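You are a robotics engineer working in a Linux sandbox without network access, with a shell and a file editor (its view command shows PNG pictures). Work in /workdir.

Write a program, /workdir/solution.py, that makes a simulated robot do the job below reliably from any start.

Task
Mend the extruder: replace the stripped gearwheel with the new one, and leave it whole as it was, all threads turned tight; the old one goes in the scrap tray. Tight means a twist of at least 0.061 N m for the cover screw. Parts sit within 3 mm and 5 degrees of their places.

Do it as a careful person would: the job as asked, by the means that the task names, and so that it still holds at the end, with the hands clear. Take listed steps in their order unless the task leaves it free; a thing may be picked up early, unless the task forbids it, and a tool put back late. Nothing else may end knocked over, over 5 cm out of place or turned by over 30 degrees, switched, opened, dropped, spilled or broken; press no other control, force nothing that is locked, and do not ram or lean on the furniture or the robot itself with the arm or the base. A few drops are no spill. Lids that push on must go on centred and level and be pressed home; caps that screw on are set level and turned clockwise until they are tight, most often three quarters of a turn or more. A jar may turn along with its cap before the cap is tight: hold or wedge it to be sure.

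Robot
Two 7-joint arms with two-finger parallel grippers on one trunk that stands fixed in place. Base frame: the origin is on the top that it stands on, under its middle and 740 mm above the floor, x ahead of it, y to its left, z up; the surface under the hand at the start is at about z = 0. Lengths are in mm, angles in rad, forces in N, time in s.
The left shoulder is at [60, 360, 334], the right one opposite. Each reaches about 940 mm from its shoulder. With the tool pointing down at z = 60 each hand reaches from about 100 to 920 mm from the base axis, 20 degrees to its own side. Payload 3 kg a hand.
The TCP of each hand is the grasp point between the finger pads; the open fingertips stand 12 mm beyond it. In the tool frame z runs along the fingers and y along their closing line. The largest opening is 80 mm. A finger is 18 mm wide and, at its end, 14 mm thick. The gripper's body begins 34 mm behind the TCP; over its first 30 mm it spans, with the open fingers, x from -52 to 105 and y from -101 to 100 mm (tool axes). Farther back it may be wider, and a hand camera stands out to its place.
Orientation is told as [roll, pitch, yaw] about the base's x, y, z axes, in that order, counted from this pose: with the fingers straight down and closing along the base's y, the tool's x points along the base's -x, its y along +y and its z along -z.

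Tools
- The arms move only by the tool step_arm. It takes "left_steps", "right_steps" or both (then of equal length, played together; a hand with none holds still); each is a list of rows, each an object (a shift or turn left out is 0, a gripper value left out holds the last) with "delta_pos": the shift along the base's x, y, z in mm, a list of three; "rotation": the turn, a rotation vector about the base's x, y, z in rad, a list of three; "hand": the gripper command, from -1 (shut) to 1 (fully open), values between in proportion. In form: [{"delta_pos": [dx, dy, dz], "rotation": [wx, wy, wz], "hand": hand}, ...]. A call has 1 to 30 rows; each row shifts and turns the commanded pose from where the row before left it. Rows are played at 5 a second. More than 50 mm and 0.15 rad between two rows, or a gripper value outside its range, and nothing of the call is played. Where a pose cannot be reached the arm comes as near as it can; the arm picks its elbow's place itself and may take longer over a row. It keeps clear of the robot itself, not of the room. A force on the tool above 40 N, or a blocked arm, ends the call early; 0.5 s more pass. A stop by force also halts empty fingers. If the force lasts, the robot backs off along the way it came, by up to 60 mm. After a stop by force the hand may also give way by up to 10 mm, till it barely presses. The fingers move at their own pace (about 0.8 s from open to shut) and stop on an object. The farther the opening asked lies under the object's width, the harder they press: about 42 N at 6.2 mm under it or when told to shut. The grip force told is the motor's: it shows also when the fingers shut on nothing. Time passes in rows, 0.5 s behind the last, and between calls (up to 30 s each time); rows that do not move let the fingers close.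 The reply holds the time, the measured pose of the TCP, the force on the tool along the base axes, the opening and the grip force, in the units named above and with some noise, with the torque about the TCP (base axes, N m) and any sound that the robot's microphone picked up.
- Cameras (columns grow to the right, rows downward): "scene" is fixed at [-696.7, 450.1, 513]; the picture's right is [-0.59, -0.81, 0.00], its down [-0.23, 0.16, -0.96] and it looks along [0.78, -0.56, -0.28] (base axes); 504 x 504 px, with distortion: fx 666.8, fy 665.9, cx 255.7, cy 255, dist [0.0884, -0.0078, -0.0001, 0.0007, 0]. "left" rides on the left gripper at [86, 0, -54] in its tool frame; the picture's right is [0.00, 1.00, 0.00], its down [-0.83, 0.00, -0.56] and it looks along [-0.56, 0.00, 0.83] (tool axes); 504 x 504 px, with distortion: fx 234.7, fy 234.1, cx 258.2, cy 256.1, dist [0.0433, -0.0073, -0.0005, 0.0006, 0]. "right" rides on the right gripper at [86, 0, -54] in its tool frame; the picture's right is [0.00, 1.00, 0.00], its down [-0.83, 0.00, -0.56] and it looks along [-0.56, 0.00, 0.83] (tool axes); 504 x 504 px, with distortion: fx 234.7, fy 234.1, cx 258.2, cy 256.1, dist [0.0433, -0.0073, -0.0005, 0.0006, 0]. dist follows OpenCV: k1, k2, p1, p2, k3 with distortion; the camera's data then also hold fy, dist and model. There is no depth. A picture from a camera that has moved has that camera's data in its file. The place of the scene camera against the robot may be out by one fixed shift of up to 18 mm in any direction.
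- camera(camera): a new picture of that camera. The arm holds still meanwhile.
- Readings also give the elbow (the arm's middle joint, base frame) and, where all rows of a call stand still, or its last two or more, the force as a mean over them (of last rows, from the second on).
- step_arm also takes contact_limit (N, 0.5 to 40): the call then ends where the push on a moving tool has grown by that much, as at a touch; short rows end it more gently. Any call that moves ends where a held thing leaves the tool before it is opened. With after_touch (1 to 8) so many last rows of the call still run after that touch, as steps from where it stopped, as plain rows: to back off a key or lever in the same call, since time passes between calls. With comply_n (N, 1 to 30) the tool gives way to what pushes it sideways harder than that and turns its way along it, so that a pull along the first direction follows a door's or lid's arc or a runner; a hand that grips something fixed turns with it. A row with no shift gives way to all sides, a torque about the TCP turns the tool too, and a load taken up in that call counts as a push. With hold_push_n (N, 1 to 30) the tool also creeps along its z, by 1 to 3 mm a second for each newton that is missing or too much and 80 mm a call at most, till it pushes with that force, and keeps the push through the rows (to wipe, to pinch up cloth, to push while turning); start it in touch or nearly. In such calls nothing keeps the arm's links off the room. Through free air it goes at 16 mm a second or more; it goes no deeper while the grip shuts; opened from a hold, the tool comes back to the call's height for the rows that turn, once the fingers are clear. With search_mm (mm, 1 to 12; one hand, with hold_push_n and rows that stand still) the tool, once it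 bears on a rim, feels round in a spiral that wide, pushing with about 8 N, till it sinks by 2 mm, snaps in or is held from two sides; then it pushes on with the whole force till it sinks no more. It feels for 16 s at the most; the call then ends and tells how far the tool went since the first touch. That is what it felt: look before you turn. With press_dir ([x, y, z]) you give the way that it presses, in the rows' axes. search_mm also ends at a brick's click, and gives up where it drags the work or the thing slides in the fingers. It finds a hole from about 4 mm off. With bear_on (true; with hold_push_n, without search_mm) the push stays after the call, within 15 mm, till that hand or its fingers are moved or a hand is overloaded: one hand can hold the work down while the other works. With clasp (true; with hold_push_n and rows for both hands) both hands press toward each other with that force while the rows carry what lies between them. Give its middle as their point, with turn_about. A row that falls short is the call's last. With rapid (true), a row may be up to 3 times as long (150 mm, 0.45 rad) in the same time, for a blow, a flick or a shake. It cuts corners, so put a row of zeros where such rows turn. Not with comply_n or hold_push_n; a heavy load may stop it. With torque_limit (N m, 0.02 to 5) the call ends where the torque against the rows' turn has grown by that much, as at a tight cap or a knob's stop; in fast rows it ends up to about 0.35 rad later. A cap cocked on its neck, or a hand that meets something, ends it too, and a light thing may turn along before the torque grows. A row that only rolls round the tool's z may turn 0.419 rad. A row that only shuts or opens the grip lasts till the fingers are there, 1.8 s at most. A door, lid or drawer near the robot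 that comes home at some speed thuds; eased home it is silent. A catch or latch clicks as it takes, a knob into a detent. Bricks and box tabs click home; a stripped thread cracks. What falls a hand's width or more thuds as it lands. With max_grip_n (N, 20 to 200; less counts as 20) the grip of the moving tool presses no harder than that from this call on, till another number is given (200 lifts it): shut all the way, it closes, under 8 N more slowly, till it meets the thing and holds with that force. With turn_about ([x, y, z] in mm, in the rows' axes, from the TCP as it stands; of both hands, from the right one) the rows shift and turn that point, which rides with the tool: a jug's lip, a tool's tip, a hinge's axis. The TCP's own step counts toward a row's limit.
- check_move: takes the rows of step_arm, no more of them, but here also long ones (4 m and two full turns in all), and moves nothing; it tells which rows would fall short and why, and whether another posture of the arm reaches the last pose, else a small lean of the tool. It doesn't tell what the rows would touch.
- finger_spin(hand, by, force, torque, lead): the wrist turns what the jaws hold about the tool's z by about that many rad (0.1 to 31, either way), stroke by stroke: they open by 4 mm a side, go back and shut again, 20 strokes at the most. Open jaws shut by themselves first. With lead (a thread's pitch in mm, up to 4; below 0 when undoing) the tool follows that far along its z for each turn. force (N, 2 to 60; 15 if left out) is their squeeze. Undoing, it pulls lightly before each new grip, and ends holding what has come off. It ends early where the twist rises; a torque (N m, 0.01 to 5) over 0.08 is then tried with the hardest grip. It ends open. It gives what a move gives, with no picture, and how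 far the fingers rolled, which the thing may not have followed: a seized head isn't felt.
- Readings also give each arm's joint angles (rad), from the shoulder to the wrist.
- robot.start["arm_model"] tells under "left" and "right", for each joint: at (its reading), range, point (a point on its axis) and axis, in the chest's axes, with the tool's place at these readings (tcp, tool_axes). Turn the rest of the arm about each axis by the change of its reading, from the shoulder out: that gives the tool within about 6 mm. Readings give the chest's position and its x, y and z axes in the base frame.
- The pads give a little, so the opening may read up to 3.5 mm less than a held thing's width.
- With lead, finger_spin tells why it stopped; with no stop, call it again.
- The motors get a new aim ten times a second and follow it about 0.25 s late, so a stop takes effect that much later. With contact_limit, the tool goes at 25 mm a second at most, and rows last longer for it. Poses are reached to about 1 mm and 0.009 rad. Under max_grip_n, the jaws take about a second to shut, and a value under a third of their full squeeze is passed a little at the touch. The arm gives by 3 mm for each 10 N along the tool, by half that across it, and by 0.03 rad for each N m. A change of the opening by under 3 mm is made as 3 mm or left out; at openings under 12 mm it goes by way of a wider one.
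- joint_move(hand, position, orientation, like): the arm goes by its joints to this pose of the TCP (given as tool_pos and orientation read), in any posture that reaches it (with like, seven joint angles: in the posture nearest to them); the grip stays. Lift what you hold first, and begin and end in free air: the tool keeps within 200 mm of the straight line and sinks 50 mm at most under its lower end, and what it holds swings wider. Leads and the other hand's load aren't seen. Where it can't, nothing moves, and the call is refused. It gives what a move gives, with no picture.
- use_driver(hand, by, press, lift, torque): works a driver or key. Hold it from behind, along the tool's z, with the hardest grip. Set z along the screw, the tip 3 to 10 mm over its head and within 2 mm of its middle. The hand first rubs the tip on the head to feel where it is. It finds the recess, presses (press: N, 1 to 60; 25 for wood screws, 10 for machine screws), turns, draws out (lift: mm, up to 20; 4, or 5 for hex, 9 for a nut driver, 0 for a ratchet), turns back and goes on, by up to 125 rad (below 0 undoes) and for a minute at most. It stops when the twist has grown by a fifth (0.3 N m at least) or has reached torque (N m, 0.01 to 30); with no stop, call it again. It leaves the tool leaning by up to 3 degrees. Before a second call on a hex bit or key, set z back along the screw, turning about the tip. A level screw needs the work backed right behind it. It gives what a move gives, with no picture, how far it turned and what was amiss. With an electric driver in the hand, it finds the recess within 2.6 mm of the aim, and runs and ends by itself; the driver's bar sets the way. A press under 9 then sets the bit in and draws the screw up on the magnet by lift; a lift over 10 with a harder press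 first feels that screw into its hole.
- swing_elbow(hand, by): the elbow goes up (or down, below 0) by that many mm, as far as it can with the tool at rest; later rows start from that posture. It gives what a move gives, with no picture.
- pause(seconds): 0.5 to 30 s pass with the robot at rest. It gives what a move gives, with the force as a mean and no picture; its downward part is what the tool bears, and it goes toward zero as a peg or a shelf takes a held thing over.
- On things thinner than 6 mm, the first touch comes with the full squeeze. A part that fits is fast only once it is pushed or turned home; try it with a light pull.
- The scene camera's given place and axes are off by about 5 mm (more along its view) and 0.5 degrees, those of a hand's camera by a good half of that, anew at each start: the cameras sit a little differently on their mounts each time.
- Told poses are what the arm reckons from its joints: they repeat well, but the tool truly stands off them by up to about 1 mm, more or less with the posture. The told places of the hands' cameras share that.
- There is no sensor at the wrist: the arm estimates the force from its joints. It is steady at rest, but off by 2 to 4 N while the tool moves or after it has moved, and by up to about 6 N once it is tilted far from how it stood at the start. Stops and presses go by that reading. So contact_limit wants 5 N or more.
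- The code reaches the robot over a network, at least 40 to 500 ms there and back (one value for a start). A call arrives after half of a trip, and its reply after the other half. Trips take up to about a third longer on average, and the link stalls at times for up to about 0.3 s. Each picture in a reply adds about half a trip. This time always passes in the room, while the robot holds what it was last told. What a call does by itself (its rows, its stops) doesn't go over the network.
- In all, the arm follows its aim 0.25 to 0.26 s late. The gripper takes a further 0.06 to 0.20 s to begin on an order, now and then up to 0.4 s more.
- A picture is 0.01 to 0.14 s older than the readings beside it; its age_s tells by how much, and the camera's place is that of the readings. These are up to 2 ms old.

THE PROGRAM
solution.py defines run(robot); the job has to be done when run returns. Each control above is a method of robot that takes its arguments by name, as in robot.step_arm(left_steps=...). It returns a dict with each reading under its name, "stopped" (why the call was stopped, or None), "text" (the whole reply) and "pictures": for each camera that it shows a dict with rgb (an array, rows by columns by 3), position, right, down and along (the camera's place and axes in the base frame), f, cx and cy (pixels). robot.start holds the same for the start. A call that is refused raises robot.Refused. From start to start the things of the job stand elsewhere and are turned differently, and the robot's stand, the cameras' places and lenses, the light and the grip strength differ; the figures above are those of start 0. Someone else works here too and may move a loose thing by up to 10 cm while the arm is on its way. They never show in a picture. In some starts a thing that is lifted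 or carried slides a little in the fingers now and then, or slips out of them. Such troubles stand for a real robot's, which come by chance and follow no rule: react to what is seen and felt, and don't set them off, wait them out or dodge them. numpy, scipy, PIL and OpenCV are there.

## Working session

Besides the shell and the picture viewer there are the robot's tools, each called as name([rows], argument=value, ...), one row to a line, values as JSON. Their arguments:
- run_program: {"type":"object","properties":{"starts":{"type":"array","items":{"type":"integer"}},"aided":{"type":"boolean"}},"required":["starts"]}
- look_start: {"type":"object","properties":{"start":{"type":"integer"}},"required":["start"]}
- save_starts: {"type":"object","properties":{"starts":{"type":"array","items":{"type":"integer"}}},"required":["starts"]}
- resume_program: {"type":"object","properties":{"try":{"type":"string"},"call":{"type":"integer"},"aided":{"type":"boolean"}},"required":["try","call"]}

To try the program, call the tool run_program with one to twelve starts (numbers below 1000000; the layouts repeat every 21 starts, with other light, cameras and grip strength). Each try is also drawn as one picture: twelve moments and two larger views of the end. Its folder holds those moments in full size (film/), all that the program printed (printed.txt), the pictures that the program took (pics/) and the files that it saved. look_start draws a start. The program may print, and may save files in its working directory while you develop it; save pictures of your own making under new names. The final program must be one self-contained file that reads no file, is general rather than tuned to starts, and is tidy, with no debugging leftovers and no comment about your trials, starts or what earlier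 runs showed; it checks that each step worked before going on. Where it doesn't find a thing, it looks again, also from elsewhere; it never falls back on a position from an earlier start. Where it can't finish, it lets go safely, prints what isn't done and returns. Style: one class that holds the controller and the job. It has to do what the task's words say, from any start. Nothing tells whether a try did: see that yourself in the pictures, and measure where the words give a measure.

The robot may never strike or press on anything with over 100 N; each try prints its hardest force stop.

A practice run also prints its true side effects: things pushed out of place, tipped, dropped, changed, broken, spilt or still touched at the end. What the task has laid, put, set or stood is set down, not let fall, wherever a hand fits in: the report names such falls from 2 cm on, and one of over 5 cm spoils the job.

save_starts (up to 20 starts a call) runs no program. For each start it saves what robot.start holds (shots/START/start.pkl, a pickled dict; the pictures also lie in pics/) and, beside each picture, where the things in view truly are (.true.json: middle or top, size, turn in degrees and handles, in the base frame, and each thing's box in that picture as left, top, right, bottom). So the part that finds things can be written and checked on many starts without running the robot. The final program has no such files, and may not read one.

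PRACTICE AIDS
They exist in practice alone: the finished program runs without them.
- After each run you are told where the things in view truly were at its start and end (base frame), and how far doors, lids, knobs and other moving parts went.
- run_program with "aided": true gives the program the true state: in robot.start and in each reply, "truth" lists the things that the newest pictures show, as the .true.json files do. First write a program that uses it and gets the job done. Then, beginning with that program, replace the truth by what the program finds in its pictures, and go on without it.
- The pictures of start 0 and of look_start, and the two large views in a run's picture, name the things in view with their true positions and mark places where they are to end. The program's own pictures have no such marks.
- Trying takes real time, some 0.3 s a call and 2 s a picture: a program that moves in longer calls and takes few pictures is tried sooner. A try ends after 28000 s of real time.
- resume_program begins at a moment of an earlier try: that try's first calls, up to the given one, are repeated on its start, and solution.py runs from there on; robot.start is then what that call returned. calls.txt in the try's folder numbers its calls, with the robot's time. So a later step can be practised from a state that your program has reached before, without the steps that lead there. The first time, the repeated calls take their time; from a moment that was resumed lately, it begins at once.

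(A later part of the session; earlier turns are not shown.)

```bash
cd /workdir; ls; wc -l src/*.py; cat src/job.py
```

```text
__pycache__
build.sh
cov.py
dev.py
dg.py
e1.py
e10.py
e11.py
e12.py
e12.tmp
e13.py
e14.py
e15.py
e16.py
e17.py
e18.py
e19.py
e2.py
e20.py
e21.py
e22.py
e23.py
e3.py
e4.py
e5.py
e6.py
e7.py
e8.py
e9.py
ed.py
hand.py
kin.py
lib0.py
lib1.py
man.py
mk.sh
mont.py
off.py
old
pics
plot.py
runs
shots
solution.py
src
start0
strip.py
t1.py
t10.py
t11.py
t12.py
t13.py
t14.py
t2.py
t3.py
t4.py
t5.py
t6.py
t7.py
t8.py
t9.py
tab.py
tmp
v.sh
x1.py
x2.py
   68 src/gear.py
   35 src/head.py
   27 src/init.py
  797 src/job.py
   90 src/motion.py
  193 src/plan.py
  136 src/shapes.py
   87 src/survey.py
    4 src/tail.py
  102 src/util.py
  140 src/vision.py
 1679 total

    # ------------------------------------------------------------------ looking about

    def look_at(self, point, yaw=None, tilt=0.3, distance=135):
        """A picture of the point from a clear side, as near as may be to this yaw and tilt of the hand."""
        options = grid(np.arange(-4.8, 0.5, 0.2), np.arange(-0.2, 0.7, 0.2), distance * np.array([1, 1.25, 1.6, 2.1]))
        frames = turned(options[:, 0], options[:, 1]) @ FINGERS_DOWN
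        cameras = point - options[:, 2:] * (frames @ CAMERA_AXIS)
        sight = point + np.arange(35, 135, 10)[:, None, None] * unit(cameras - point)
        hidden = self.gaps(sight, self.obstacles).min(0) < 12
        costs = (4 * np.abs(options[:, 0] - (self.aim[3] if yaw is None else yaw)) + 15 * np.abs(options[:, 1] - tilt)
                 + 12 * options[:, 2] / distance + 25 * hidden)
        self.approach(np.c_[cameras - frames @ CAMERA_PLACE, options[:, :2]], costs)
        return self.picture()

    def other_side(self):
        """A yaw from which a thing looks different than from this one."""
        return self.aim[3] + (1.6 if self.aim[3] < -2 else -1.6)

    def survey(self, poses=OVERVIEWS):
        """Picture the bench from above, and note what has to be kept clear of."""
        self.overviews = [self.picture() for pose in poses if self.travel(np.array(pose, float))]
        require(len(self.overviews) > 1, "the bench could not be looked over")
        self.note_surroundings()

    def look_for(self, shape, place, note, tilt=0.3):
        """Look closely at a thing, or else search the bench for it, and note its place. Tells whether it was found."""
        for attempt in range(4):
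            if attempt % 2:
                self.survey(OVERVIEWS if attempt == 1 else OVERVIEWS + MORE_OVERVIEWS)
                origin, axes = self.search(self.overviews, shape, place[0][2], FLAT, place[0]) or place
                place = origin, axes @ turned(np.pi * (axes[:, 0] @ place[1][:, 0] < 0))
                note(place)
            picture = self.look_at(place[0] + shape.top * UP, -1.5 * attempt if attempt else None, tilt)
            found, seen = self.fit([self.past_load(picture)], shape.edges, place, reach=10)
            if seen[0] > 0.6:
                note(found)
                return True
        return False

    def note_surroundings(self):
        for name, colour in (("red driver", RED), ("blue driver", BLUE)):
            spot = self.find_driver(self.overviews, colour)
            if spot is not None:
                self.obstacles[name] = (np.r_[spot, 112], np.eye(3), np.array([0, 0, 30]), 12.5)
                self.obstacles[name + " socket"] = (np.r_[spot, 40], np.eye(3), np.array([0, 0, 40]), 9)
        foot = self.find_leaflet(self.overviews)
        if foot is not None:
            axes = turned(foot[1], 0.47)
            self.obstacles["leaflet"] = (np.r_[foot[0], 0] + axes @ [30, 0, 150], axes, np.array([30, 218, 150]), 0)
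        tray = self.search(self.overviews, TRAY, TRAY_TOP)
        if tray is not None:
            self.note_tray(tray)

    def note_tray(self, place):
        self.tray = place
        self.obstacles["tray"] = (place[0] - 13 * UP, place[1], np.array([42, 35, 5]), 8)

    def note_extruder(self, place):
        self.extruder = origin, axes = place
        self.obstacles["base plate"] = (origin - 76 * UP, axes, np.array([65, 50, 3]), 0)
        self.obstacles["body"] = (origin - 51 * UP, axes, np.array([35, 22, 26]), 0)
        self.obstacles["shaft"] = (self.seat() + 19 * UP, axes, np.array([0, 0, 9]), 4)
        for index, screw in enumerate(SCREWS):
            self.obstacles[f"post {index}"] = (origin + axes @ screw - 22 * UP, axes, np.array([0, 0, 7]), 5.5)

    def note_cover(self, place):
        self.cover = origin, axes = place
        self.obstacles["cover"] = (origin - 7.5 * axes[:, 2], axes, np.array([33, 18, 5.5]), 2)
        self.obstacles["screws"] = (origin + 5 * axes[:, 2], axes, np.array([27, 0, 0.5]), 4.3)

    def note_closed(self, place):
        self.note_extruder(place)
        self.note_cover(place)

    def note_gear(self, name, place):
        self.gears[name] = origin, axes = place
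        self.obstacles[name] = (disc(place), axes, np.zeros(3), 13.5)
        self.obstacles[name + " shaft"] = (origin + 16 * axes[:, 2], axes, np.array([0, 0, 12]), 4)

    def seat(self):
        """Where the end of a gearwheel's stub belongs."""
        return self.extruder[0] + self.extruder[1] @ BUSH - 7 * UP

    def find_extruder(self):
        """Find the closed extruder, and learn from all sides of it how the camera sits on the hand."""
        self.obstacles["unseen"] = (np.array([350, -300, 0]), np.eye(3), np.array([500, 700, 280]), 0)
        self.survey()
        if not {"red driver", "leaflet", "tray"} <= set(self.obstacles):
            self.survey(MORE_OVERVIEWS + OVERVIEWS)
        del self.obstacles["unseen"]
        for _ in range(3):
            place = self.search(self.overviews, COVER, COVER_TOP)
            if place is not None:
                self.note_closed(place)
                pictures = [self.look_at(place[0], yaw, tilt) for yaw, tilt in ALL_SIDES]
                place, seen = self.fit_either_way(pictures, COVER.edges, place, reach=16)
                if np.median(seen) > 0.55:
                    place, _ = self.fit(pictures + self.overviews, COVER.edges, place, reach=14, calibrate=True)
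                    self.note_closed(place)
                    self.mount_slack = np.zeros(6)
                    self.note_surroundings()
                    require(self.tray is not None, "the scrap tray was not found")
                    return
            self.survey(MORE_OVERVIEWS + OVERVIEWS)
        raise RuntimeError("the extruder was not found")

    # ------------------------------------------------------------------ picking up and setting down

    def lost_load(self):
        return self.held is not None and self.width < self.held_width - 5

    def hold(self, place, points, widths):
        """Shut the fingers on the thing at this place, which has these points. Tells whether they have it."""
        self.held_width = self.grip(0)
        if not widths[0] < self.held_width < widths[1]:
            return False
        self.held_points = points
        self.note_held(place)
        return True

    def note_held(self, place):
        tcp, frame = self.measured()[:3], self.measured_frame()
        self.held = ((place[0] - tcp) @ frame, frame.T @ place[1])
        self.load = self.held_points @ self.held[1].T + self.held[0]

    def held_place(self):
        frame = self.measured_frame()
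        return self.measured()[:3] + frame @ self.held[0], frame @ self.held[1]

    def release(self, rise=31):
        """Open the fingers as far as they were before they shut, and draw them up."""
        self.grip(self.last_opening)
        self.held, self.load = None, NO_POINTS
        self.move(raised(self.aim, rise), step=7)

    def poses_to_set(self, origins, headings):
        """Hand poses that would put the held thing at these origins and headings, as upright as the hand can lean."""
        hand = self.held[1].T @ FINGERS_DOWN
        tilt = np.clip(np.arctan2(-hand[2, 0], hand[2, 2]), -0.44, 0.75)
        poses = hand_poses(np.atleast_2d(origins), np.atleast_1d(headings) + np.arctan2(-hand[0, 1], hand[1, 1]), tilt)
        poses[:, :3] -= tool_frame(poses) @ self.held[0]
        return poses

    def poses_to_rest(self, spots, headings):
        """The same, with the held thing's lowest point as high as the spots."""
        poses = self.poses_to_set(spots, headings)
        poses[:, 2] = spots[:, 2] - (self.load @ tool_frame(poses[0])[2]).min()
        return poses

    def lower(self, pose, beyond=0.0, slow_from=0.0):
        """Go down to the pose and beyond it, till something is touched. Returns the height left above the pose."""
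        stopped = self.aim[2] > pose[2] + slow_from + 1 and self.move(raised(pose, slow_from), step=5, contact_limit=8)
        if slow_from and not stopped:
            self.move(raised(pose, -beyond), step=1, contact_limit=6)
        return self.measured()[2] - pose[2]

    def feel_home(self, pose, depth, spread, tries):
        """Lower the held thing at one likely spot round the pose after another, till it goes in and is pressed home.

        It lies depth mm high where it misses. spread tells how far off it may be, ahead of the hand and to its side.
        """
        spots = grid(np.arange(-4, 4.1, 0.2), np.arange(-4, 4.1, 0.2), [0])
        chance = np.exp(-0.5 * length(spots[:, :2] / spread) ** 2)
        spots = spots @ turned(pose[3]).T
        for _ in range(tries):
            target = pose + np.r_[spots[chance.argmax()], 0, 0]
            if not self.move(raised(target, depth + 4), step=4, contact_limit=8):
                self.settle()
            left = self.lower(target, 2, depth + 4)
            if left < depth - 1.2:
                self.move(raised(target, -6), step=1, contact_limit=10)
            if self.lost_load() or self.measured()[2] < pose[2] + 0.4 * depth:
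                return not self.lost_load()
            away = length(spots[:, :2] + pose[:2] - self.measured()[:2])
            chance *= 1 - 0.9 * np.exp(-(away / 0.9) ** 4)
            if left < 5:  # part of the way in, so the spot is close by
                chance *= 0.1 + np.exp(-(away / 1.5) ** 2)
            chance *= 1 - 0.3 * np.exp(-(length(spots[:, :2] + pose[:2] - target[:2]) / 0.5) ** 2)
            self.move(np.r_[self.aim[:2], pose[2] + depth + 4, pose[3:]], step=4)
        return False

    def free_spots(self, size):
        """Hand poses that would rest the held thing on a bare patch of that size, and what speaks against each."""
        headings = heading(self.extruder[1]) + np.arange(8) * np.pi / 4
        spots = grid(np.arange(30, 400, 8), np.arange(-450, 20, 8), [0], headings)
        usable = (self.gaps(spots[:, :3], self.obstacles) > 30) & (length(spots[:, :2] - LEFT_SHOULDER[:2]) > 390)
        spots, headings = spots[usable, :3], spots[usable, 3]
        poses = self.poses_to_rest(spots, headings)
        footprints = grid(*np.linspace(-0.5, 0.5, 7) * np.c_[[*size]], [0]) @ turned(headings).transpose(0, 2, 1)
        free = on_map(self.bare_bench(self.overviews), spots[:, None] + 0.85 * footprints).min(1)
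        room = self.robot_clearance(poses, SHOULDER_ANGLES)
        costs = (length((spots - self.aim[:3])[:, :2]) / 18 - 4 * np.log(free.clip(1, 20)) + 200 * (free < 1)
                 + (60 - room).clip(0) / 6)
        for name, wanted in ((NEW, 120), ("leaflet", 90), ("red driver socket", 100), ("blue driver socket", 100)):
            costs += (wanted - self.gaps(spots, {name})).clip(0) / 5
        best = np.argsort(costs + 1000 * (room < 4))[:2000]
        best = best[self.gaps(spots[best, None] + footprints[best], self.obstacles).min(1) > 10]
        return poses[best], costs[best]

    def set_aside(self, size, see_held):
        """Set the held thing down on a free spot of the bench. Returns its place, or None if the hand has lost it."""
        poses, costs = self.free_spots(size)
        next_grips = poses * [1, 1, 1, 1, -1] + [0, 0, 0, 0, 0.3]
        costs += 15 * (self.clearance(next_grips, (), SHOULDER_ANGLES) < 4)
        for tries_left in (2, 1, 0):
            pose = self.approach(poses, costs, 24, ())
            if self.lost_load():
                return None
            require(pose is not None, "there is no free place to set it down")
            see_held()
            origin, axes = self.held_place()
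            on_something = self.lower(self.poses_to_rest(origin[None] * [1, 1, 0], heading(axes))[0], 8, 12) > 2.8
            if self.lost_load():
                return None
            if not (on_something and tries_left):
                break
            costs += 100 * (length((poses - pose)[:, :2]) < 50)
            self.move(raised(self.aim, 24), step=6)
        place = self.held_place()
        self.release()
        return place

    # ------------------------------------------------------------------ the screws

    def see_closed_extruder(self):
        shape = COVER._replace(edges=cover_edges(self.lifts))
        require(self.look_for(shape, self.extruder, self.note_closed), "the closed extruder was not found")

    def see_screws(self):
        """Look at the screws from the side, and note how far each stands above its seat."""
        sides = heading(self.extruder[1]) + np.pi * np.arange(-2.5, 2)
        sides = sides[(sides > -4.4) & (sides < 0.6)]
        for _ in range(2):
            pictures = [self.look_at(self.extruder[0], sides[np.abs(sides - self.aim[3]).argmin()], -0.1)]
            place, seen = self.fit(pictures, cover_edges(self.lifts), self.extruder)
            if seen[0] > 0.55:
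                break
            self.see_closed_extruder()
        self.note_closed(place)
        lifts = self.screw_lifts(pictures, place)
        self.lifts = np.where(lifts > 3.3, SCREW_TRAVEL, lifts.clip(0))

    def screw_grip(self, index):
        return self.extruder[0] + self.extruder[1] @ SCREWS[index] + SCREW_GRIP * UP

    def stroke_ends(self, spot, shoulders=None):
        """The two hand poses at the ends of the longest clear turn of the fingers round this spot."""
        poses = np.array([[*spot, yaw, 0.0] for yaw in np.arange(-5.4, 0.8, 0.05)])
        if shoulders is None:
            self.turn_right_shoulder(poses)
        clear = np.minimum(*(self.clearance(raised(poses, height), ON_COVER, shoulders) for height in (0, 22))) > 4
        ends = np.flatnonzero(np.diff(np.r_[False, clear, False])).reshape(-1, 2)
        return poses[ends[np.diff(ends).argmax()] - [0, 1]] if len(ends) else poses[[0, 0]]

    def hover_over_screw(self, index, way):
        """Go to just above a screw. Returns the ends of a stroke that undoes it, or, with a way of -1, does it up."""
        self.set_opening(SCREW_OPENING)
        for _ in range(14):
            first, last = self.stroke_ends(self.screw_grip(index))[::way]
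            require(abs(last[3] - first[3]) > 0.3, "there is no room to turn a cover screw")
            if not self.travel(raised(first, 22), [first, last]):
                continue
            place = self.confirm(cover_edges(self.lifts), self.extruder)
< truncated lines 344-579 >
...6):
            self.find_cover()
            if not self.grip_cover(also_at):
                continue
            pose, (origin, axes) = self.aim, self.cover
            self.move(raised(pose, 28), step=6)
            self.lifts = np.zeros(2)
            if self.see_held_cover() < COVER_SLIDE and not self.lost_load():
                return axes[2, 2] > UPRIGHT and origin[2] - pose[2] + finger_depth(pose[4]) > COVER_GRIP - COVER_SLIDE
            if not self.lost_load():
                self.lower(pose)
            self.note_cover(self.cover)
            self.release()
        raise RuntimeError("the cover could not be picked up")

    def lay_cover_aside(self):
        """Set the held cover down on a free spot; if it slips out of the fingers, fetch it again."""
        for _ in range(4):
            place = self.set_aside((70, 60), self.see_held_cover)
            if place is not None:
                return self.note_cover((np.r_[place[0][:2], COVER_LEGS], turned(heading(place[1]))))
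            origin, axes = self.held_place()
            self.release(15)
            over_body = (np.abs((origin - self.extruder[0]) @ self.extruder[1])[:2] < [30, 18]).all()
            self.note_cover((np.r_[origin[:2], COVER_TOP + 3 if over_body else COVER_LEGS], turned(heading(axes))))
            self.pick_up_cover()
        raise RuntimeError("the cover kept slipping out of the fingers")

    def take_off_cover(self):
        for _ in range(4):
            self.undo_screws()
            self.survey()
            self.first_overviews = self.overviews
            self.note_gear(NEW, (np.r_[self.gear_spots(None)[0][:2], 0], np.eye(3)))
            if self.lift_off_cover():
                break
        else:
            raise RuntimeError("the cover did not come off")
        self.lay_cover_aside()

    def put_on_cover(self):
        for _ in range(5):
            self.see_open_extruder(OPEN_EXTRUDER)
            origin, axes = self.extruder
            well_held = self.pick_up_cover(self.extruder)
            if well_held and self.approach(self.poses_to_set(origin, heading(axes)), 0, 28, ON_COVER) is not None:
                self.see_held_cover()
                if self.seat_cover():
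                    del self.obstacles[NEW], self.obstacles[NEW + " shaft"]
                    return
            self.lay_cover_aside()
            self.fit_new_gear()
        raise RuntimeError("the cover did not go on")

    # ------------------------------------------------------------------ the gearwheels

    def see_open_extruder(self, shape):
        require(self.look_for(shape, self.extruder, self.note_extruder, 0.5), "the open extruder was not found")

    def gear_spots(self, last_seen):
        """Points at which the pictures of the bench suggest a gearwheel, the likeliest first."""
        colours, shown = self.bench_maps(self.overviews, lambda image: colourfulness(image, 1.5), 15.0)
        score = self.roundness(self.overviews) - (mean_where(colours, shown) - 0.3).clip(0, 0.3)
        if last_seen is not None:
            score += 6 * self.changes(self.first_overviews, self.overviews).clip(0, 0.1)
            score -= length(BENCH - last_seen[:2]) / 1000
        points = np.dstack([BENCH, np.full(BENCH.shape[:2], DISC_MIDDLE)])
        score[self.gaps(points, {"cover", "red driver socket", "blue driver socket", "leaflet", "body"}) < 6] = -1
        return [np.r_[spot, DISC_MIDDLE] for spot in peaks(score, -0.9, 7)]

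    def see_gear(self, name, point):
        """Look from above and aslant for this gearwheel near the point, and note it. Tells whether it is there."""
        pictures = []
        for side in (None, self.other_side()):
            pictures += [self.look_at(point, side, 0.6), self.look_at(point, tilt=-0.1)]
            place, score = self.gear_near(pictures, point)
            if not GEAR_HINT < score < GEAR_PLAIN:
                break
        least = GEAR_SEEN - 0.12 * self.is_seated(place)
        if score < least or (self.brownness(pictures, place) > 0.19) != (name == OLD):
            return False
        self.note_gear(name, place)
        self.gear_pictures = pictures
        return True

    def find_gear(self, name):
        """Find a gearwheel where it was seen last, or else wherever it has got to."""
        last_seen = disc(self.gears[name])
        if name in self.obstacles and self.see_gear(name, last_seen):
            return
        for poses in [OVERVIEWS, OVERVIEWS + MORE_OVERVIEWS] * 2:
            self.survey(poses)
            spots = self.gear_spots(last_seen)
            spots.insert(2, self.seat() + 15 * UP)
            for point in spots:
                self.note_gear(name, gear_place(point, np.eye(3)))
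                if self.see_gear(name, point):
                    return
        raise RuntimeError(f"the {name} was not found")

    def gear_grasps(self, place, options):
        """Hand poses for the rim of a gearwheel, from rows of yaw, tilt and offset ahead of the hand."""
        origin, axes = place
        yaw, tilt, offset = options.T
        if axes[2, 2] > UPRIGHT:
            height = 8.5 - 2.5 * np.abs(tilt).clip(0, 0.6) + finger_depth(tilt) - DISC_MIDDLE
            reach = (5 * np.sin(tilt) + offset)[:, None] * turned(yaw)[:, :, 0] + height[:, None] * UP
            return hand_poses(disc(place) + reach, yaw, tilt)
        poses = hand_poses(disc(place) + 8 * turned(yaw, tilt)[:, :, 2], yaw, tilt)
        poses[:, 2] = np.maximum(poses[:, 2], origin[2] + (GEAR_POINTS @ axes[2]).min() + 2 + finger_depth(tilt))
        return poses

    def gear_grasp_options(self, axes, close_to):
        """Rows of yaw, tilt and offset for taking a gearwheel so that it can be stood upright, and their costs."""
        tilts = np.arange(-0.5, 0.85, 0.1)
        if axes[2, 2] > UPRIGHT:
            options = grid(np.arange(-5.4, 0.8, 0.1), tilts, [0, -4, 4])
            at_seat = self.gear_grasps((self.seat(), np.eye(3)), options[::3])
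            room = self.clearance(at_seat, close_to, SHOULDER_ANGLES).reshape(-1, len(tilts)).max(0)
            return options, np.abs(options) @ [0, 10, 0.6] + 30 * np.isin(options[:, 1], tilts[room < 4])
        options = grid(heading(axes) + np.arange(40) * np.pi / 20, tilts, [0])
        aside = options[:, 0] - heading(axes)
        needed = options[:, 1] - np.arccos(axes[2, 2]) * np.sign(np.cos(aside))
        return options, (3 * np.abs(options[:, 1]) + 15 * np.abs(np.sin(aside))
                         + np.where(np.abs(np.sin(aside)) < 0.35, overtilt(needed), 60))

    def grip_gear(self, name):
        """Take a gearwheel by its rim and lift it. Tells whether the hand has it."""
        place, close_to = self.gears[name], [name, name + " shaft", *ON_GEAR]
        upness = place[1][2, 2]
        self.set_opening(GEAR_OPENING if upness > UPRIGHT else GEAR_OPENING + 6)
        options, costs = self.gear_grasp_options(place[1], close_to)
        grasps = self.gear_grasps(place, options)
        pose = self.approach(grasps, costs, 28, close_to)
        if pose is None:
            return False
        picture = self.picture()
        axis, lean_slack = (UP, 0) if upness > 0.996 else (place[1][:, 2], 0.05)
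        if self.fit_gear([picture], disc(place), axis, [1, 1, 0, 0, 0, 0])[1] < GEAR_HINT:
            return False
        place, _ = self.fit_gear(self.gear_pictures + [picture], disc(place), axis, [1, 1, 1] + [lean_slack] * 3)
        pose = self.gear_grasps(place, options[None, length(grasps - pose).argmin()])[0]
        left = self.lower(pose)
        hand, axes = turned(self.measured()[3]), place[1]
        middle = disc(place) - (disc(place) - self.measured()[:3]) @ hand[:, 1] * hand[:, 1]
        if abs(axes[:, 2] @ hand[:, 1]) < 0.35:  # the fingers set it square
            axes = turned(heading(hand), np.arctan2(axes[:, 2] @ hand[:, 0], axes[2, 2]))
        if left > 2.5 or not self.hold(gear_place(middle, axes), GEAR_POINTS, (18, 35)):
            self.failed.append(pose)
            self.release()
            return False
        del self.obstacles[name], self.obstacles[name + " shaft"]
        self.first_sight = self.sight_held_gear()
        self.gripped = self.held
        self.move(raised(self.aim, 10), step=3, contact_limit=12)
        self.move(raised(pose, 38 if place[0][2] > 30 else 24), step=6)
        return True

    def sight_held_gear(self):
        """Where the disc's middle shows in the tool frame, as x and z, how far the axis leans there, and the score."""
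        held, frame = self.held_place(), self.measured_frame()
        place, score = self.fit_gear([self.picture()], disc(held), held[1][:, 2], [2.5, 0.4, 2.5, 0, 0.15, 0], frame)
        middle, axis = (disc(place) - self.measured()[:3]) @ frame, place[1][:, 2] @ frame
        return np.array([middle[0], middle[2], np.arctan2(-axis[0], -axis[2]), score])

    def see_held_gear(self):
        """Tell whether the gearwheel has slid in the fingers since they shut, and allow for it."""
        sight = self.sight_held_gear()
        x, z, lean, _ = sight - self.first_sight
        if min(sight[3], self.first_sight[3]) < GEAR_SEEN or abs(0.57 * x + 0.82 * z) < 0.9 and abs(wrap(lean)) < 0.07:
            return False
        self.held = gear_place(disc(self.gripped) + [x, 0, z], turned(0.0, lean) @ self.gripped[1])
        self.note_held(self.held_place())
        return True

    def let_go_of_gear(self, name):
        """After a gearwheel has left the fingers by itself: note about where, and get the hand clear."""
        self.gears[name] = self.held_place()
        self.release(10)

    def in_tray(self, name):
        middle = (self.obstacles[name][0] - self.tray[0]) @ self.tray[1]
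        return box_distance(middle + 10 * UP, np.array([44, 37, 10])) < 0

    def put_in_tray(self):
        """Set the held gearwheel down in the middle of the scrap tray."""
        for _ in range(3):
            headings = heading(self.tray[1]) + np.arange(0, 2 * np.pi, 0.2)
            spots = np.tile(self.tray[0] - TRAY_DEPTH * UP, (len(headings), 1))
            pose = self.approach(self.poses_to_rest(spots, headings), 0, 50, ["tray"])
            if self.lost_load():
                return self.let_go_of_gear(OLD)
            place = None if pose is None else self.confirm(TRAY.edges, self.tray)
            if place is not None:
                self.see_held_gear()
                floor = place[0] - TRAY_DEPTH * UP
                self.lower(self.poses_to_rest(floor[None], heading(self.held_place()[1]))[0], 6, 10)
                self.note_gear(OLD, self.held_place())
                return self.release(45)
            self.look_for(TRAY, self.tray, self.note_tray)
        raise RuntimeError("the scrap tray could not be reached")

    def scrap_old_gear(self):
        self.see_open_extruder(OPEN_EXTRUDER)
        self.note_gear(OLD, (self.seat(), np.eye(3)))
        for _ in range(7):
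            self.find_gear(OLD)
            if self.in_tray(OLD):
                return
            if self.grip_gear(OLD):
                self.put_in_tray()
        raise RuntimeError("the stripped gearwheel did not get into the tray")

    def insert_gear(self):
        """Put the held gearwheel's stub into the bush. Tells whether it went home; the hand still holds it."""
        headings = np.arange(0, 2 * np.pi, 0.1)
        poses = self.poses_to_set(np.tile(self.seat(), (len(headings), 1)), headings)
        costs = np.abs(poses[:, 3] + np.pi / 2)
        for _ in range(3):
            pose = self.approach(poses, costs, 38, ON_GEAR)
            if pose is None:
                return False
            place = self.confirm(EMPTY_EXTRUDER.edges, self.extruder)
            if place is not None:
                break
            costs += 10 * (np.abs(poses[:, 3] - pose[3]) < 1)
        else:
            return False
        self.note_extruder(place)
        slid = self.see_held_gear()
        pose = self.poses_to_set(self.seat(), heading(self.held_place()[1]))[0]
        self.move(raised(pose, 34), step=5)
        if self.feel_home(pose, 7, (1.4 if slid else 0.9, 0.7), 10):
            return True
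        self.move(raised(pose, 38), step=6)
        return False

    def fit_new_gear(self):
        for _ in range(12):
            self.see_open_extruder(OPEN_EXTRUDER if self.is_seated(self.gears[NEW]) else EMPTY_EXTRUDER)
            self.find_gear(NEW)
            if self.is_seated(self.gears[NEW]):
                return
            upright = self.gears[NEW][1][2, 2] > UPRIGHT
            if not self.grip_gear(NEW):
                continue
            if upright and self.insert_gear():
                self.note_gear(NEW, self.held_place())
                self.release(38)
            elif self.lost_load() or (place := self.set_aside((50, 50), self.see_held_gear)) is None:
                self.let_go_of_gear(NEW)
            else:
                self.note_gear(NEW, place)
        raise RuntimeError("the new gearwheel did not go in")

    def is_seated(self, place):
        return length(place[0] - self.seat()) < 3.5 and place[1][2, 2] > 0.99

    # ------------------------------------------------------------------ the job

    def prepare(self):
        lift = (450 - self.state["right_tool_pos"][2]) / 6
        self.call("step_arm", right_steps=[{"delta_pos": [0, 0, lift]}] * 6)
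        self.move(np.r_[self.aim[:2], 380, self.aim[3:]])
        require(any(self.park_right_arm(angle) for angle in SHOULDER_ANGLES), "the right arm could not be parked")
        self.find_extruder()
        self.home = self.extruder
        self.make_reachable()

    def withdraw(self):
        """Set down whatever is still in the hand, and take the hand clear."""
        if self.held is not None:
            with contextlib.suppress(RuntimeError):
                self.set_aside((70, 60), lambda: None)
        if self.held is not None:
            if not self.lost_load():
                self.lower(raised(self.aim, 12 - self.aim[2]))
            self.release()
        if not self.travel(np.r_[OPEN_AIR, self.aim[3], 0]):
            self.move(raised(self.aim, 40), contact_limit=10)

    def run(self):
        steps = [("finding the extruder", self.prepare),
                 ("taking off the cover", self.take_off_cover),
                 ("scrapping the stripped gearwheel", self.scrap_old_gear),
                 ("fitting the new gearwheel", self.fit_new_gear),
                 ("putting on the cover", self.put_on_cover),
                 ("tightening the screws", self.tighten_screws),
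                 ("setting the extruder back in its place", self.put_back_extruder)]
        try:
            while steps:
                steps[0][1]()
                steps.pop(0)
            print("The extruder is mended.")
        except (RuntimeError, self.robot.Refused) as trouble:
            print(f"Stopped, as {trouble}. Not done: {', '.join(name for name, _ in steps)}.")
        finally:
            self.withdraw()
```

```bash
cd /workdir; cat src/gear.py
```

```text
    # ------------------------------------------------------------------ seeing a gearwheel

    @staticmethod
    def line_map(picture, sigma):
        """For each pixel, the products of the shade's slopes, whatever the contrast there."""
        shade = np.log(blurred(picture["image"].mean(2), 0.5) + 12)
        x, y = cv2.Sobel(shade, -1, 1, 0, scale=1 / 8), cv2.Sobel(shade, -1, 0, 1, scale=1 / 8)
        contrast = 0.5 * (x * x + y * y + blurred(x * x + y * y, 2)) + 0.02 ** 2
        return blurred(np.dstack([x * x, 2 * x * y, y * y]) / contrast[..., None], sigma)

    def gear_scores(self, picture, lines, middles, axes):
        """How well the picture's lines agree with a gearwheel that has its disc at each middle, along each axis."""
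        radius, angle, height = GEAR_MARKS[:, :3].T
        outward, around = turned(angle)[:, :, 0], turned(angle)[:, :, 1]
        view = unit(self.camera_place(picture)[0] - middles)
        rise = (view * axes).sum(1)[:, None]
        front = unit(view - rise * axes)
        frames = np.stack([front, np.cross(axes, front), axes], 1)
        points = middles[:, None] + (radius[:, None] * outward + (height - DISC_MIDDLE)[:, None] * UP) @ frames
        ways = (GEAR_MARKS[:, 3:4] * outward + GEAR_MARKS[:, 4:5] * around + GEAR_MARKS[:, 5:6] * UP) @ frames
        pixels = self.project(picture, points)
        u, v = np.moveaxis(unit(self.project(picture, points + 0.3 * ways) - pixels), -1, 0)
        strength = (sample(lines, pixels) * np.stack([v * v, -u * v, u * u], -1)).sum(-1)
        from_side, from_end, from_anywhere, weight = GEAR_MARKS[:, 6:].T
        facing = from_side * np.cos(angle) * np.sqrt(1.001 - rise ** 2) + from_end * rise + from_anywhere
        return (strength * (3 * facing).clip(0, 1)) @ weight

    def fit_gear(self, pictures, middles, axes, slack, frame=np.eye(3)):
        """Fit a gearwheel to the pictures, from guesses at its disc's middle and its axis.

        slack tells how far the best guess may be off: a shift along the frame's axes, and a turn about them.
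        Returns the place and a score.
        """
        middles, axes = np.atleast_2d(middles, axes)
        guesses, changes, spread = np.arange(len(middles)), np.zeros((len(middles), 6)), 1.0
        for sigma in (2.0, 1.3, 0.8, 0.5):
            maps = [self.line_map(picture, sigma) for picture in pictures]
            for _ in range(4):
                parents = self.random.integers(len(guesses), size=250)
                offspring = changes[parents] + self.random.normal(0, spread, (250, 6)) * (np.array(slack) > 0)
                guesses, changes = np.r_[guesses, guesses[parents]], np.vstack([changes, offspring])
                shifts, turns = ((changes * slack).reshape(-1, 2, 3) @ frame.T).transpose(1, 0, 2)
                tried = middles[guesses] + shifts, Rotation.from_rotvec(turns).apply(axes[guesses])
                scores = np.mean([self.gear_scores(*pair, *tried) for pair in zip(pictures, maps)], 0)
                best = np.argsort(0.02 * length(changes) ** 2 - scores)[:int(8 + 30 * spread)]
                guesses, changes, spread = guesses[best], changes[best], 0.78 * spread
        middle, axis = tried[0][best[0]], tried[1][best[0]]
        return gear_place(middle, turned(np.arctan2(axis[1], axis[0]), np.arccos(min(axis[2], 1)))), scores[best[0]]

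    def gear_near(self, pictures, point):
        """The place and the score of the gearwheel that fits best near the point, however it lies."""
        middles = point + grid(np.arange(-9, 10, 2.25), np.arange(-9, 10, 2.25), [0, 3.5, 8])
        best = None
        for leans in GEAR_LEANS:
            axes = np.unique(turned(*grid(np.arange(18) * np.pi / 9, leans).T)[:, :, 2].round(6), axis=0)
            spot, lean = grid(np.arange(len(middles)), np.arange(len(axes))).T
            fit = self.fit_gear(pictures, middles[spot], unit(axes)[lean], [1.5, 1.5, 2, 0.12, 0.12, 0.12])
            best = max(best or fit, fit, key=lambda fit: fit[1])
            if best[1] > GEAR_PLAIN:
                break
        return best

    def brownness(self, pictures, place):
        """How brown a gearwheel is: the stripped one is, the new one is grey."""
        points = grid([-8, 0, 8], [-8, 0, 8], [8, 14]) @ place[1].T + place[0]
        return np.median([sample(tint(picture["image"], BRASS), self.project(picture, points[None]))
                          for picture in pictures])
```

```bash
cd /workdir; sed -n 225,485p src/job.py
```

```text
    def see_closed_extruder(self):
        shape = COVER._replace(edges=cover_edges(self.lifts))
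        require(self.look_for(shape, self.extruder, self.note_closed), "the closed extruder was not found")

    def see_screws(self):
        """Look at the screws from the side, and note how far each stands above its seat."""
        sides = heading(self.extruder[1]) + np.pi * np.arange(-2.5, 2)
        sides = sides[(sides > -4.4) & (sides < 0.6)]
        for _ in range(2):
            pictures = [self.look_at(self.extruder[0], sides[np.abs(sides - self.aim[3]).argmin()], -0.1)]
            place, seen = self.fit(pictures, cover_edges(self.lifts), self.extruder)
            if seen[0] > 0.55:
                break
            self.see_closed_extruder()
        self.note_closed(place)
        lifts = self.screw_lifts(pictures, place)
        self.lifts = np.where(lifts > 3.3, SCREW_TRAVEL, lifts.clip(0))

    def screw_grip(self, index):
        return self.extruder[0] + self.extruder[1] @ SCREWS[index] + SCREW_GRIP * UP

    def stroke_ends(self, spot, shoulders=None):
        """The two hand poses at the ends of the longest clear turn of the fingers round this spot."""
        poses = np.array([[*spot, yaw, 0.0] for yaw in np.arange(-5.4, 0.8, 0.05)])
        if shoulders is None:
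            self.turn_right_shoulder(poses)
        clear = np.minimum(*(self.clearance(raised(poses, height), ON_COVER, shoulders) for height in (0, 22))) > 4
        ends = np.flatnonzero(np.diff(np.r_[False, clear, False])).reshape(-1, 2)
        return poses[ends[np.diff(ends).argmax()] - [0, 1]] if len(ends) else poses[[0, 0]]

    def hover_over_screw(self, index, way):
        """Go to just above a screw. Returns the ends of a stroke that undoes it, or, with a way of -1, does it up."""
        self.set_opening(SCREW_OPENING)
        for _ in range(14):
            first, last = self.stroke_ends(self.screw_grip(index))[::way]
            require(abs(last[3] - first[3]) > 0.3, "there is no room to turn a cover screw")
            if not self.travel(raised(first, 22), [first, last]):
                continue
            place = self.confirm(cover_edges(self.lifts), self.extruder)
            if place is None:
                self.see_closed_extruder()
                if length(self.screw_grip(index) - first[:3]) > 3 or not self.travel(raised(first, 22)):
                    continue
            self.note_closed(place or self.extruder)
            first[:3] = last[:3] = self.screw_grip(index)
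            return first, last
        raise RuntimeError("a cover screw is out of reach")

    def turn_screw(self, index, turns):
        """Turn a screw with the fingers, stroke by stroke; turns above zero undo it.

        Tells whether, having been done up, it then stood a test of its twist.
        """
        first, last = self.hover_over_screw(index, 1 if turns > 0 else -1)
        strokes = int(np.ceil(2 * np.pi * turns / (last[3] - first[3])))
        last[3] = first[3] + 2 * np.pi * turns / strokes
        heights = self.lifts[index] + PITCH * turns * np.arange(strokes + 1) / strokes
        starts, ends = heights.clip(0, SCREW_TRAVEL), heights[1:].clip(0, SCREW_TRAVEL + 1)
        plan = [(start, end, {}) for start, end in zip(starts, ends)]
        why = None
        if turns < 0 and self.lifts[index] < SEATED:
            plan += [(0, 0, {"torque_limit": TEST_TWIST})] * 3
        self.move(raised(first, 14), step=5)
        if self.lower(raised(first, heights[0])) < 2:
            for start, end, test in plan:
                self.move(raised(first, start), step=52)
                if not 4.5 < self.grip(0) < 10:
                    break
                why = self.move(raised(last, end), step=26 if test else 52, **test)
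                self.grip(SCREW_OPENING)
                self.lifts[index] = min(end, SCREW_TRAVEL)
                if why:
                    break
        self.release(first[2] + 22 - self.aim[2])
        return "torque" in (why or "")

    def undo_screws(self):
        for index in (0, 1):
            for _ in range(4):
                self.turn_screw(index, (SCREW_TRAVEL - self.lifts[index]) / PITCH + 1.6)
                self.see_screws()
                if self.lifts[index] == SCREW_TRAVEL:
                    break
            else:
                raise RuntimeError("a cover screw did not come undone")

    def tighten_screws(self):
        """Run both screws down, then turn on till the fingers slip on their heads, and test the twist."""
        for index in (0, 1):
            for _ in range(4):
                self.turn_screw(index, -self.lifts[index] / PITCH - 1)
                self.see_screws()
                if self.lifts[index] < SEATED:
                    break
            else:
                raise RuntimeError("a cover screw did not go down")
        tight = [any(self.turn_screw(index, -self.lifts[index] / PITCH - 1) for _ in range(3)) for index in (1, 0)]
        self.see_screws()
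        require(all(tight) and self.lifts.max() < SEATED, "a cover screw could not be shown to be tight")

    # ------------------------------------------------------------------ the cover

    @staticmethod
    def cover_grasps(place, options):
        """Hand poses for two edges of the cover, from rows of offset along it, turn from its heading, and tilt."""
        origin, axes = place
        offset, turn, tilt = options.T
        lines = turned(turn)[:, :, 1] @ axes.T
        points = origin - 4 * axes[:, 2] + offset[:, None] * axes[:, 0]
        poses = hand_poses(points, np.arctan2(-lines[:, 0], lines[:, 1]), tilt)
        poses[:, 2] = np.maximum(poses[:, 2] + 4 - COVER_GRIP, 1.2) + finger_depth(tilt)
        return poses

    def grip_cover(self, also_at=None):
        """Take the cover by its sides or ends, so that it can be set level, here and at a second place.

        Tells whether the hand has it.
        """
        axes = self.cover[1]
        level, tilts = axes[2, 2] > UPRIGHT, np.arange(-0.4, 0.75, 0.1)
        ways = [(1, 40, grid([0, -8, 8], [0, np.pi], tilts)), (0, 70, grid([0], [-np.pi / 2, np.pi / 2], tilts))]
        for across, size, options in sorted(ways, key=lambda way: max(abs(axes[2, way[0]]), 0.25)):
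            if abs(axes[2, across]) > 0.72:
                continue
            self.set_opening(min(size + 16, 80))
            grasps = self.cover_grasps(self.cover, options)
            needed = options[:, 2] - np.arctan2(turned(grasps[:, 3])[:, :, 0] @ axes[:, 2], axes[2, 2])
            costs = (np.abs(options) @ [0.3, 0, 15 if level else 3] + overtilt(needed)
                     + 12 * (self.clearance(grasps, ["cover", "screws"], SHOULDER_ANGLES) < 1.5))
            later = self.cover_grasps(also_at, options) if level and also_at is not None else None
            pose = self.approach(grasps, costs, 28, ["cover", "screws", "base plate", "tray"], later)
            if pose is None:
                continue
            place = self.confirm(cover_edges(self.lifts), self.cover) if level else self.cover
            if place is None:
                return False
            self.note_cover(place)
            pose = self.cover_grasps(place, options)[length(grasps - pose).argmin()]
            self.move(raised(pose, 25), step=5)
            left = self.lower(pose)
            if 1.5 < left < 8.5:  # a finger stands on something beside the cover
                self.move(raised(self.aim, 1.5))
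            if left < 8.5 and self.hold(self.squared(place, across), COVER_POINTS, (size - 4, size + 5)):
                del self.obstacles["cover"], self.obstacles["screws"]
                return True
            self.failed.append(pose)
            self.release()
        return False

    def squared(self, place, across):
        """The place of a thing once the fingers have centred it and set this axis of it along their closing line."""
        (origin, axes), line = place, self.measured_frame()[:, 1]
        turn = Rotation.from_rotvec(np.cross(axes[:, across], line) * np.sign(axes[:, across] @ line))
        return origin - (origin - self.measured()[:3]) @ line * line, turn.as_matrix() @ axes

    def see_held_cover(self):
        """Measure how the cover sits in the fingers, and tell by how much it has sunk in them.

        A large slide is believed only if it fits far better than a small one.
        """
        pictures, (origin, axes) = [self.picture()], self.held_place()
        near, near_seen = self.fit(pictures, COVER.edges, (origin, axes), [1, 1, 0.4, 0.02, 0.02, 0.01], 6)
        fits = [self.fit(pictures, COVER.edges, (origin - drop * UP, axes), [3, 3, 3, 0.08, 0.08, 0.03], 11)
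                for drop in ((0, 6, 12) if near_seen[0] < 0.55 else (0,))]
        slid, slid_seen = max(fits, key=lambda fit: fit[1][0])
        if slid_seen[0] > max(near_seen[0] + 0.12, 0.35):
            self.note_held(slid)
        elif near_seen[0] > 0.15:
            self.note_held(near)
        return origin[2] - self.held_place()[0][2]

    def seat_cover(self):
        """From just above the extruder, put the held cover on. Tells whether it went on; if not, it stays held."""
        pose = self.poses_to_set(self.extruder[0], heading(self.extruder[1]))[0]
        self.move(raised(pose, 20), step=5)
        if not self.feel_home(pose, 5, (1.0, 0.9), 14):
            self.move(raised(pose, 28), step=6)
            return False
        self.lifts = np.full(2, SCREW_TRAVEL)
        self.note_cover(self.extruder)
        self.release(pose[2] + 32 - self.aim[2])
        return True

    def make_reachable(self):
        """Where the arm cannot work on both screws, shift the extruder a little, clear of the things round it."""
        origin, axes = self.extruder
        yaws = np.arange(-4.8, 0.4, 0.2)

        def room(shift):
            spots = [np.tile(self.screw_grip(index) + shift, (len(yaws), 1)) for index in (0, 1)]
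            return min(np.median(self.robot_clearance(hand_poses(spot, yaws, 0), SHOULDER_ANGLES)) for spot in spots)

        if room(0) < 10:
            plate = box_surface((-65, 65, -50, 50, -76, -75), 10) @ axes.T + origin
            others = set(self.obstacles) - {"base plate", *ON_COVER}
            shifts = [shift for shift in grid(np.arange(-36, 37, 4), np.arange(-36, 37, 4), [0])
                      if length(shift) < 40 and self.gaps(plate + shift, others).min() > 4]
            self.shift_extruder((origin + max(shifts, key=room, default=0), axes))

    def shift_extruder(self, place):
        """Carry the closed extruder by its cover, just above the bench, to this place. Tells whether it is there."""
        for tries_left in (3, 2, 1, 0):
            off, turn = place[0] - self.extruder[0], wrap(heading(place[1]) - heading(self.extruder[1]))
            there = length(off) < 2.5 and abs(turn) < 0.07
            if there or length(off) > 48 or not tries_left:
                return there
            if self.grip_cover(place):
                start = self.aim
                end = np.r_[place[0] + turned(turn) @ (start[:3] - self.cover[0]), start[3] + turn, start[4]]
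                if self.play([*between(start, raised(start, 7), 2), *between(raised(start, 7), raised(end, 7), 4)]):
                    self.failed.append(start)
                self.move(np.r_[self.aim[:2], end[2], self.aim[3:]], step=1)
                origin, axes = self.held_place()
                self.note_closed((np.r_[origin[:2], COVER_TOP], turned(heading(axes))))
                self.release()
            self.see_closed_extruder()

    def put_back_extruder(self):
        require(self.shift_extruder(self.home), "the extruder could not be set where it stood")

    def lift_off_cover(self):
        """Take the cover off the extruder. Tells whether it came away alone and well held; if not, it is put back."""
        if not self.grip_cover():
            self.see_closed_extruder()
            require(self.grip_cover(), "the cover could not be gripped")
        pose, (origin, axes) = self.aim, self.extruder
        stuck = self.move(raised(pose, 12), step=1.2, contact_limit=13) or self.move(raised(pose, 28), step=6)
        if not stuck:
            sunk = self.see_held_cover()
            pictures = [self.past_load(self.picture())]
            stayed, came = (self.fit(pictures, OPEN_EXTRUDER.edges, place, [3, 3, 0, 0, 0, 0.03], 9)[1][0]
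                            for place in ((origin, axes), (origin + 28 * UP, axes)))
            stuck = came > max(stayed + 0.1, 0.35)
        if stuck and not self.lost_load():
            self.lower(pose)
            self.note_cover(self.extruder)
            self.release()
            return False
        self.lifts = np.zeros(2)
        return self.lost_load() or not (sunk > COVER_SLIDE and self.seat_cover())

    def see_cover(self, place):
        """Look from two sides for the loose cover about this place, and note how it lies. Tells whether it is there."""
        self.note_cover(place)
        origin, axes = place
        if axes[2, 2] > 0.9:
            pictures = [self.look_at(origin), self.look_at(origin, self.other_side(), 0.1)]
        else:
            facing = (np.arctan2(-axes[1, 2], -axes[0, 2]) + 5.3) % (2 * np.pi) - 5.3
            pictures = [self.look_at(origin, facing + aside, tilt) for aside, tilt in ((-0.4, 0.2), (0.4, -0.2))]
        self.lifts = np.full(2, SCREW_TRAVEL * (origin[2] > COVER_TOP - 5))  # the extruder's posts push the screws up
        place, seen = self.fit_either_way(pictures, cover_edges(self.lifts), place, LOOSE, 12)
        if seen.mean() > 0.6:
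            self.note_cover(place)
        return seen.mean() > 0.6

    def find_cover(self):
        """Find the loose cover where it was set down, or else wherever it has got to."""
        last_seen = self.cover[0]
        if self.see_cover(self.cover):
```

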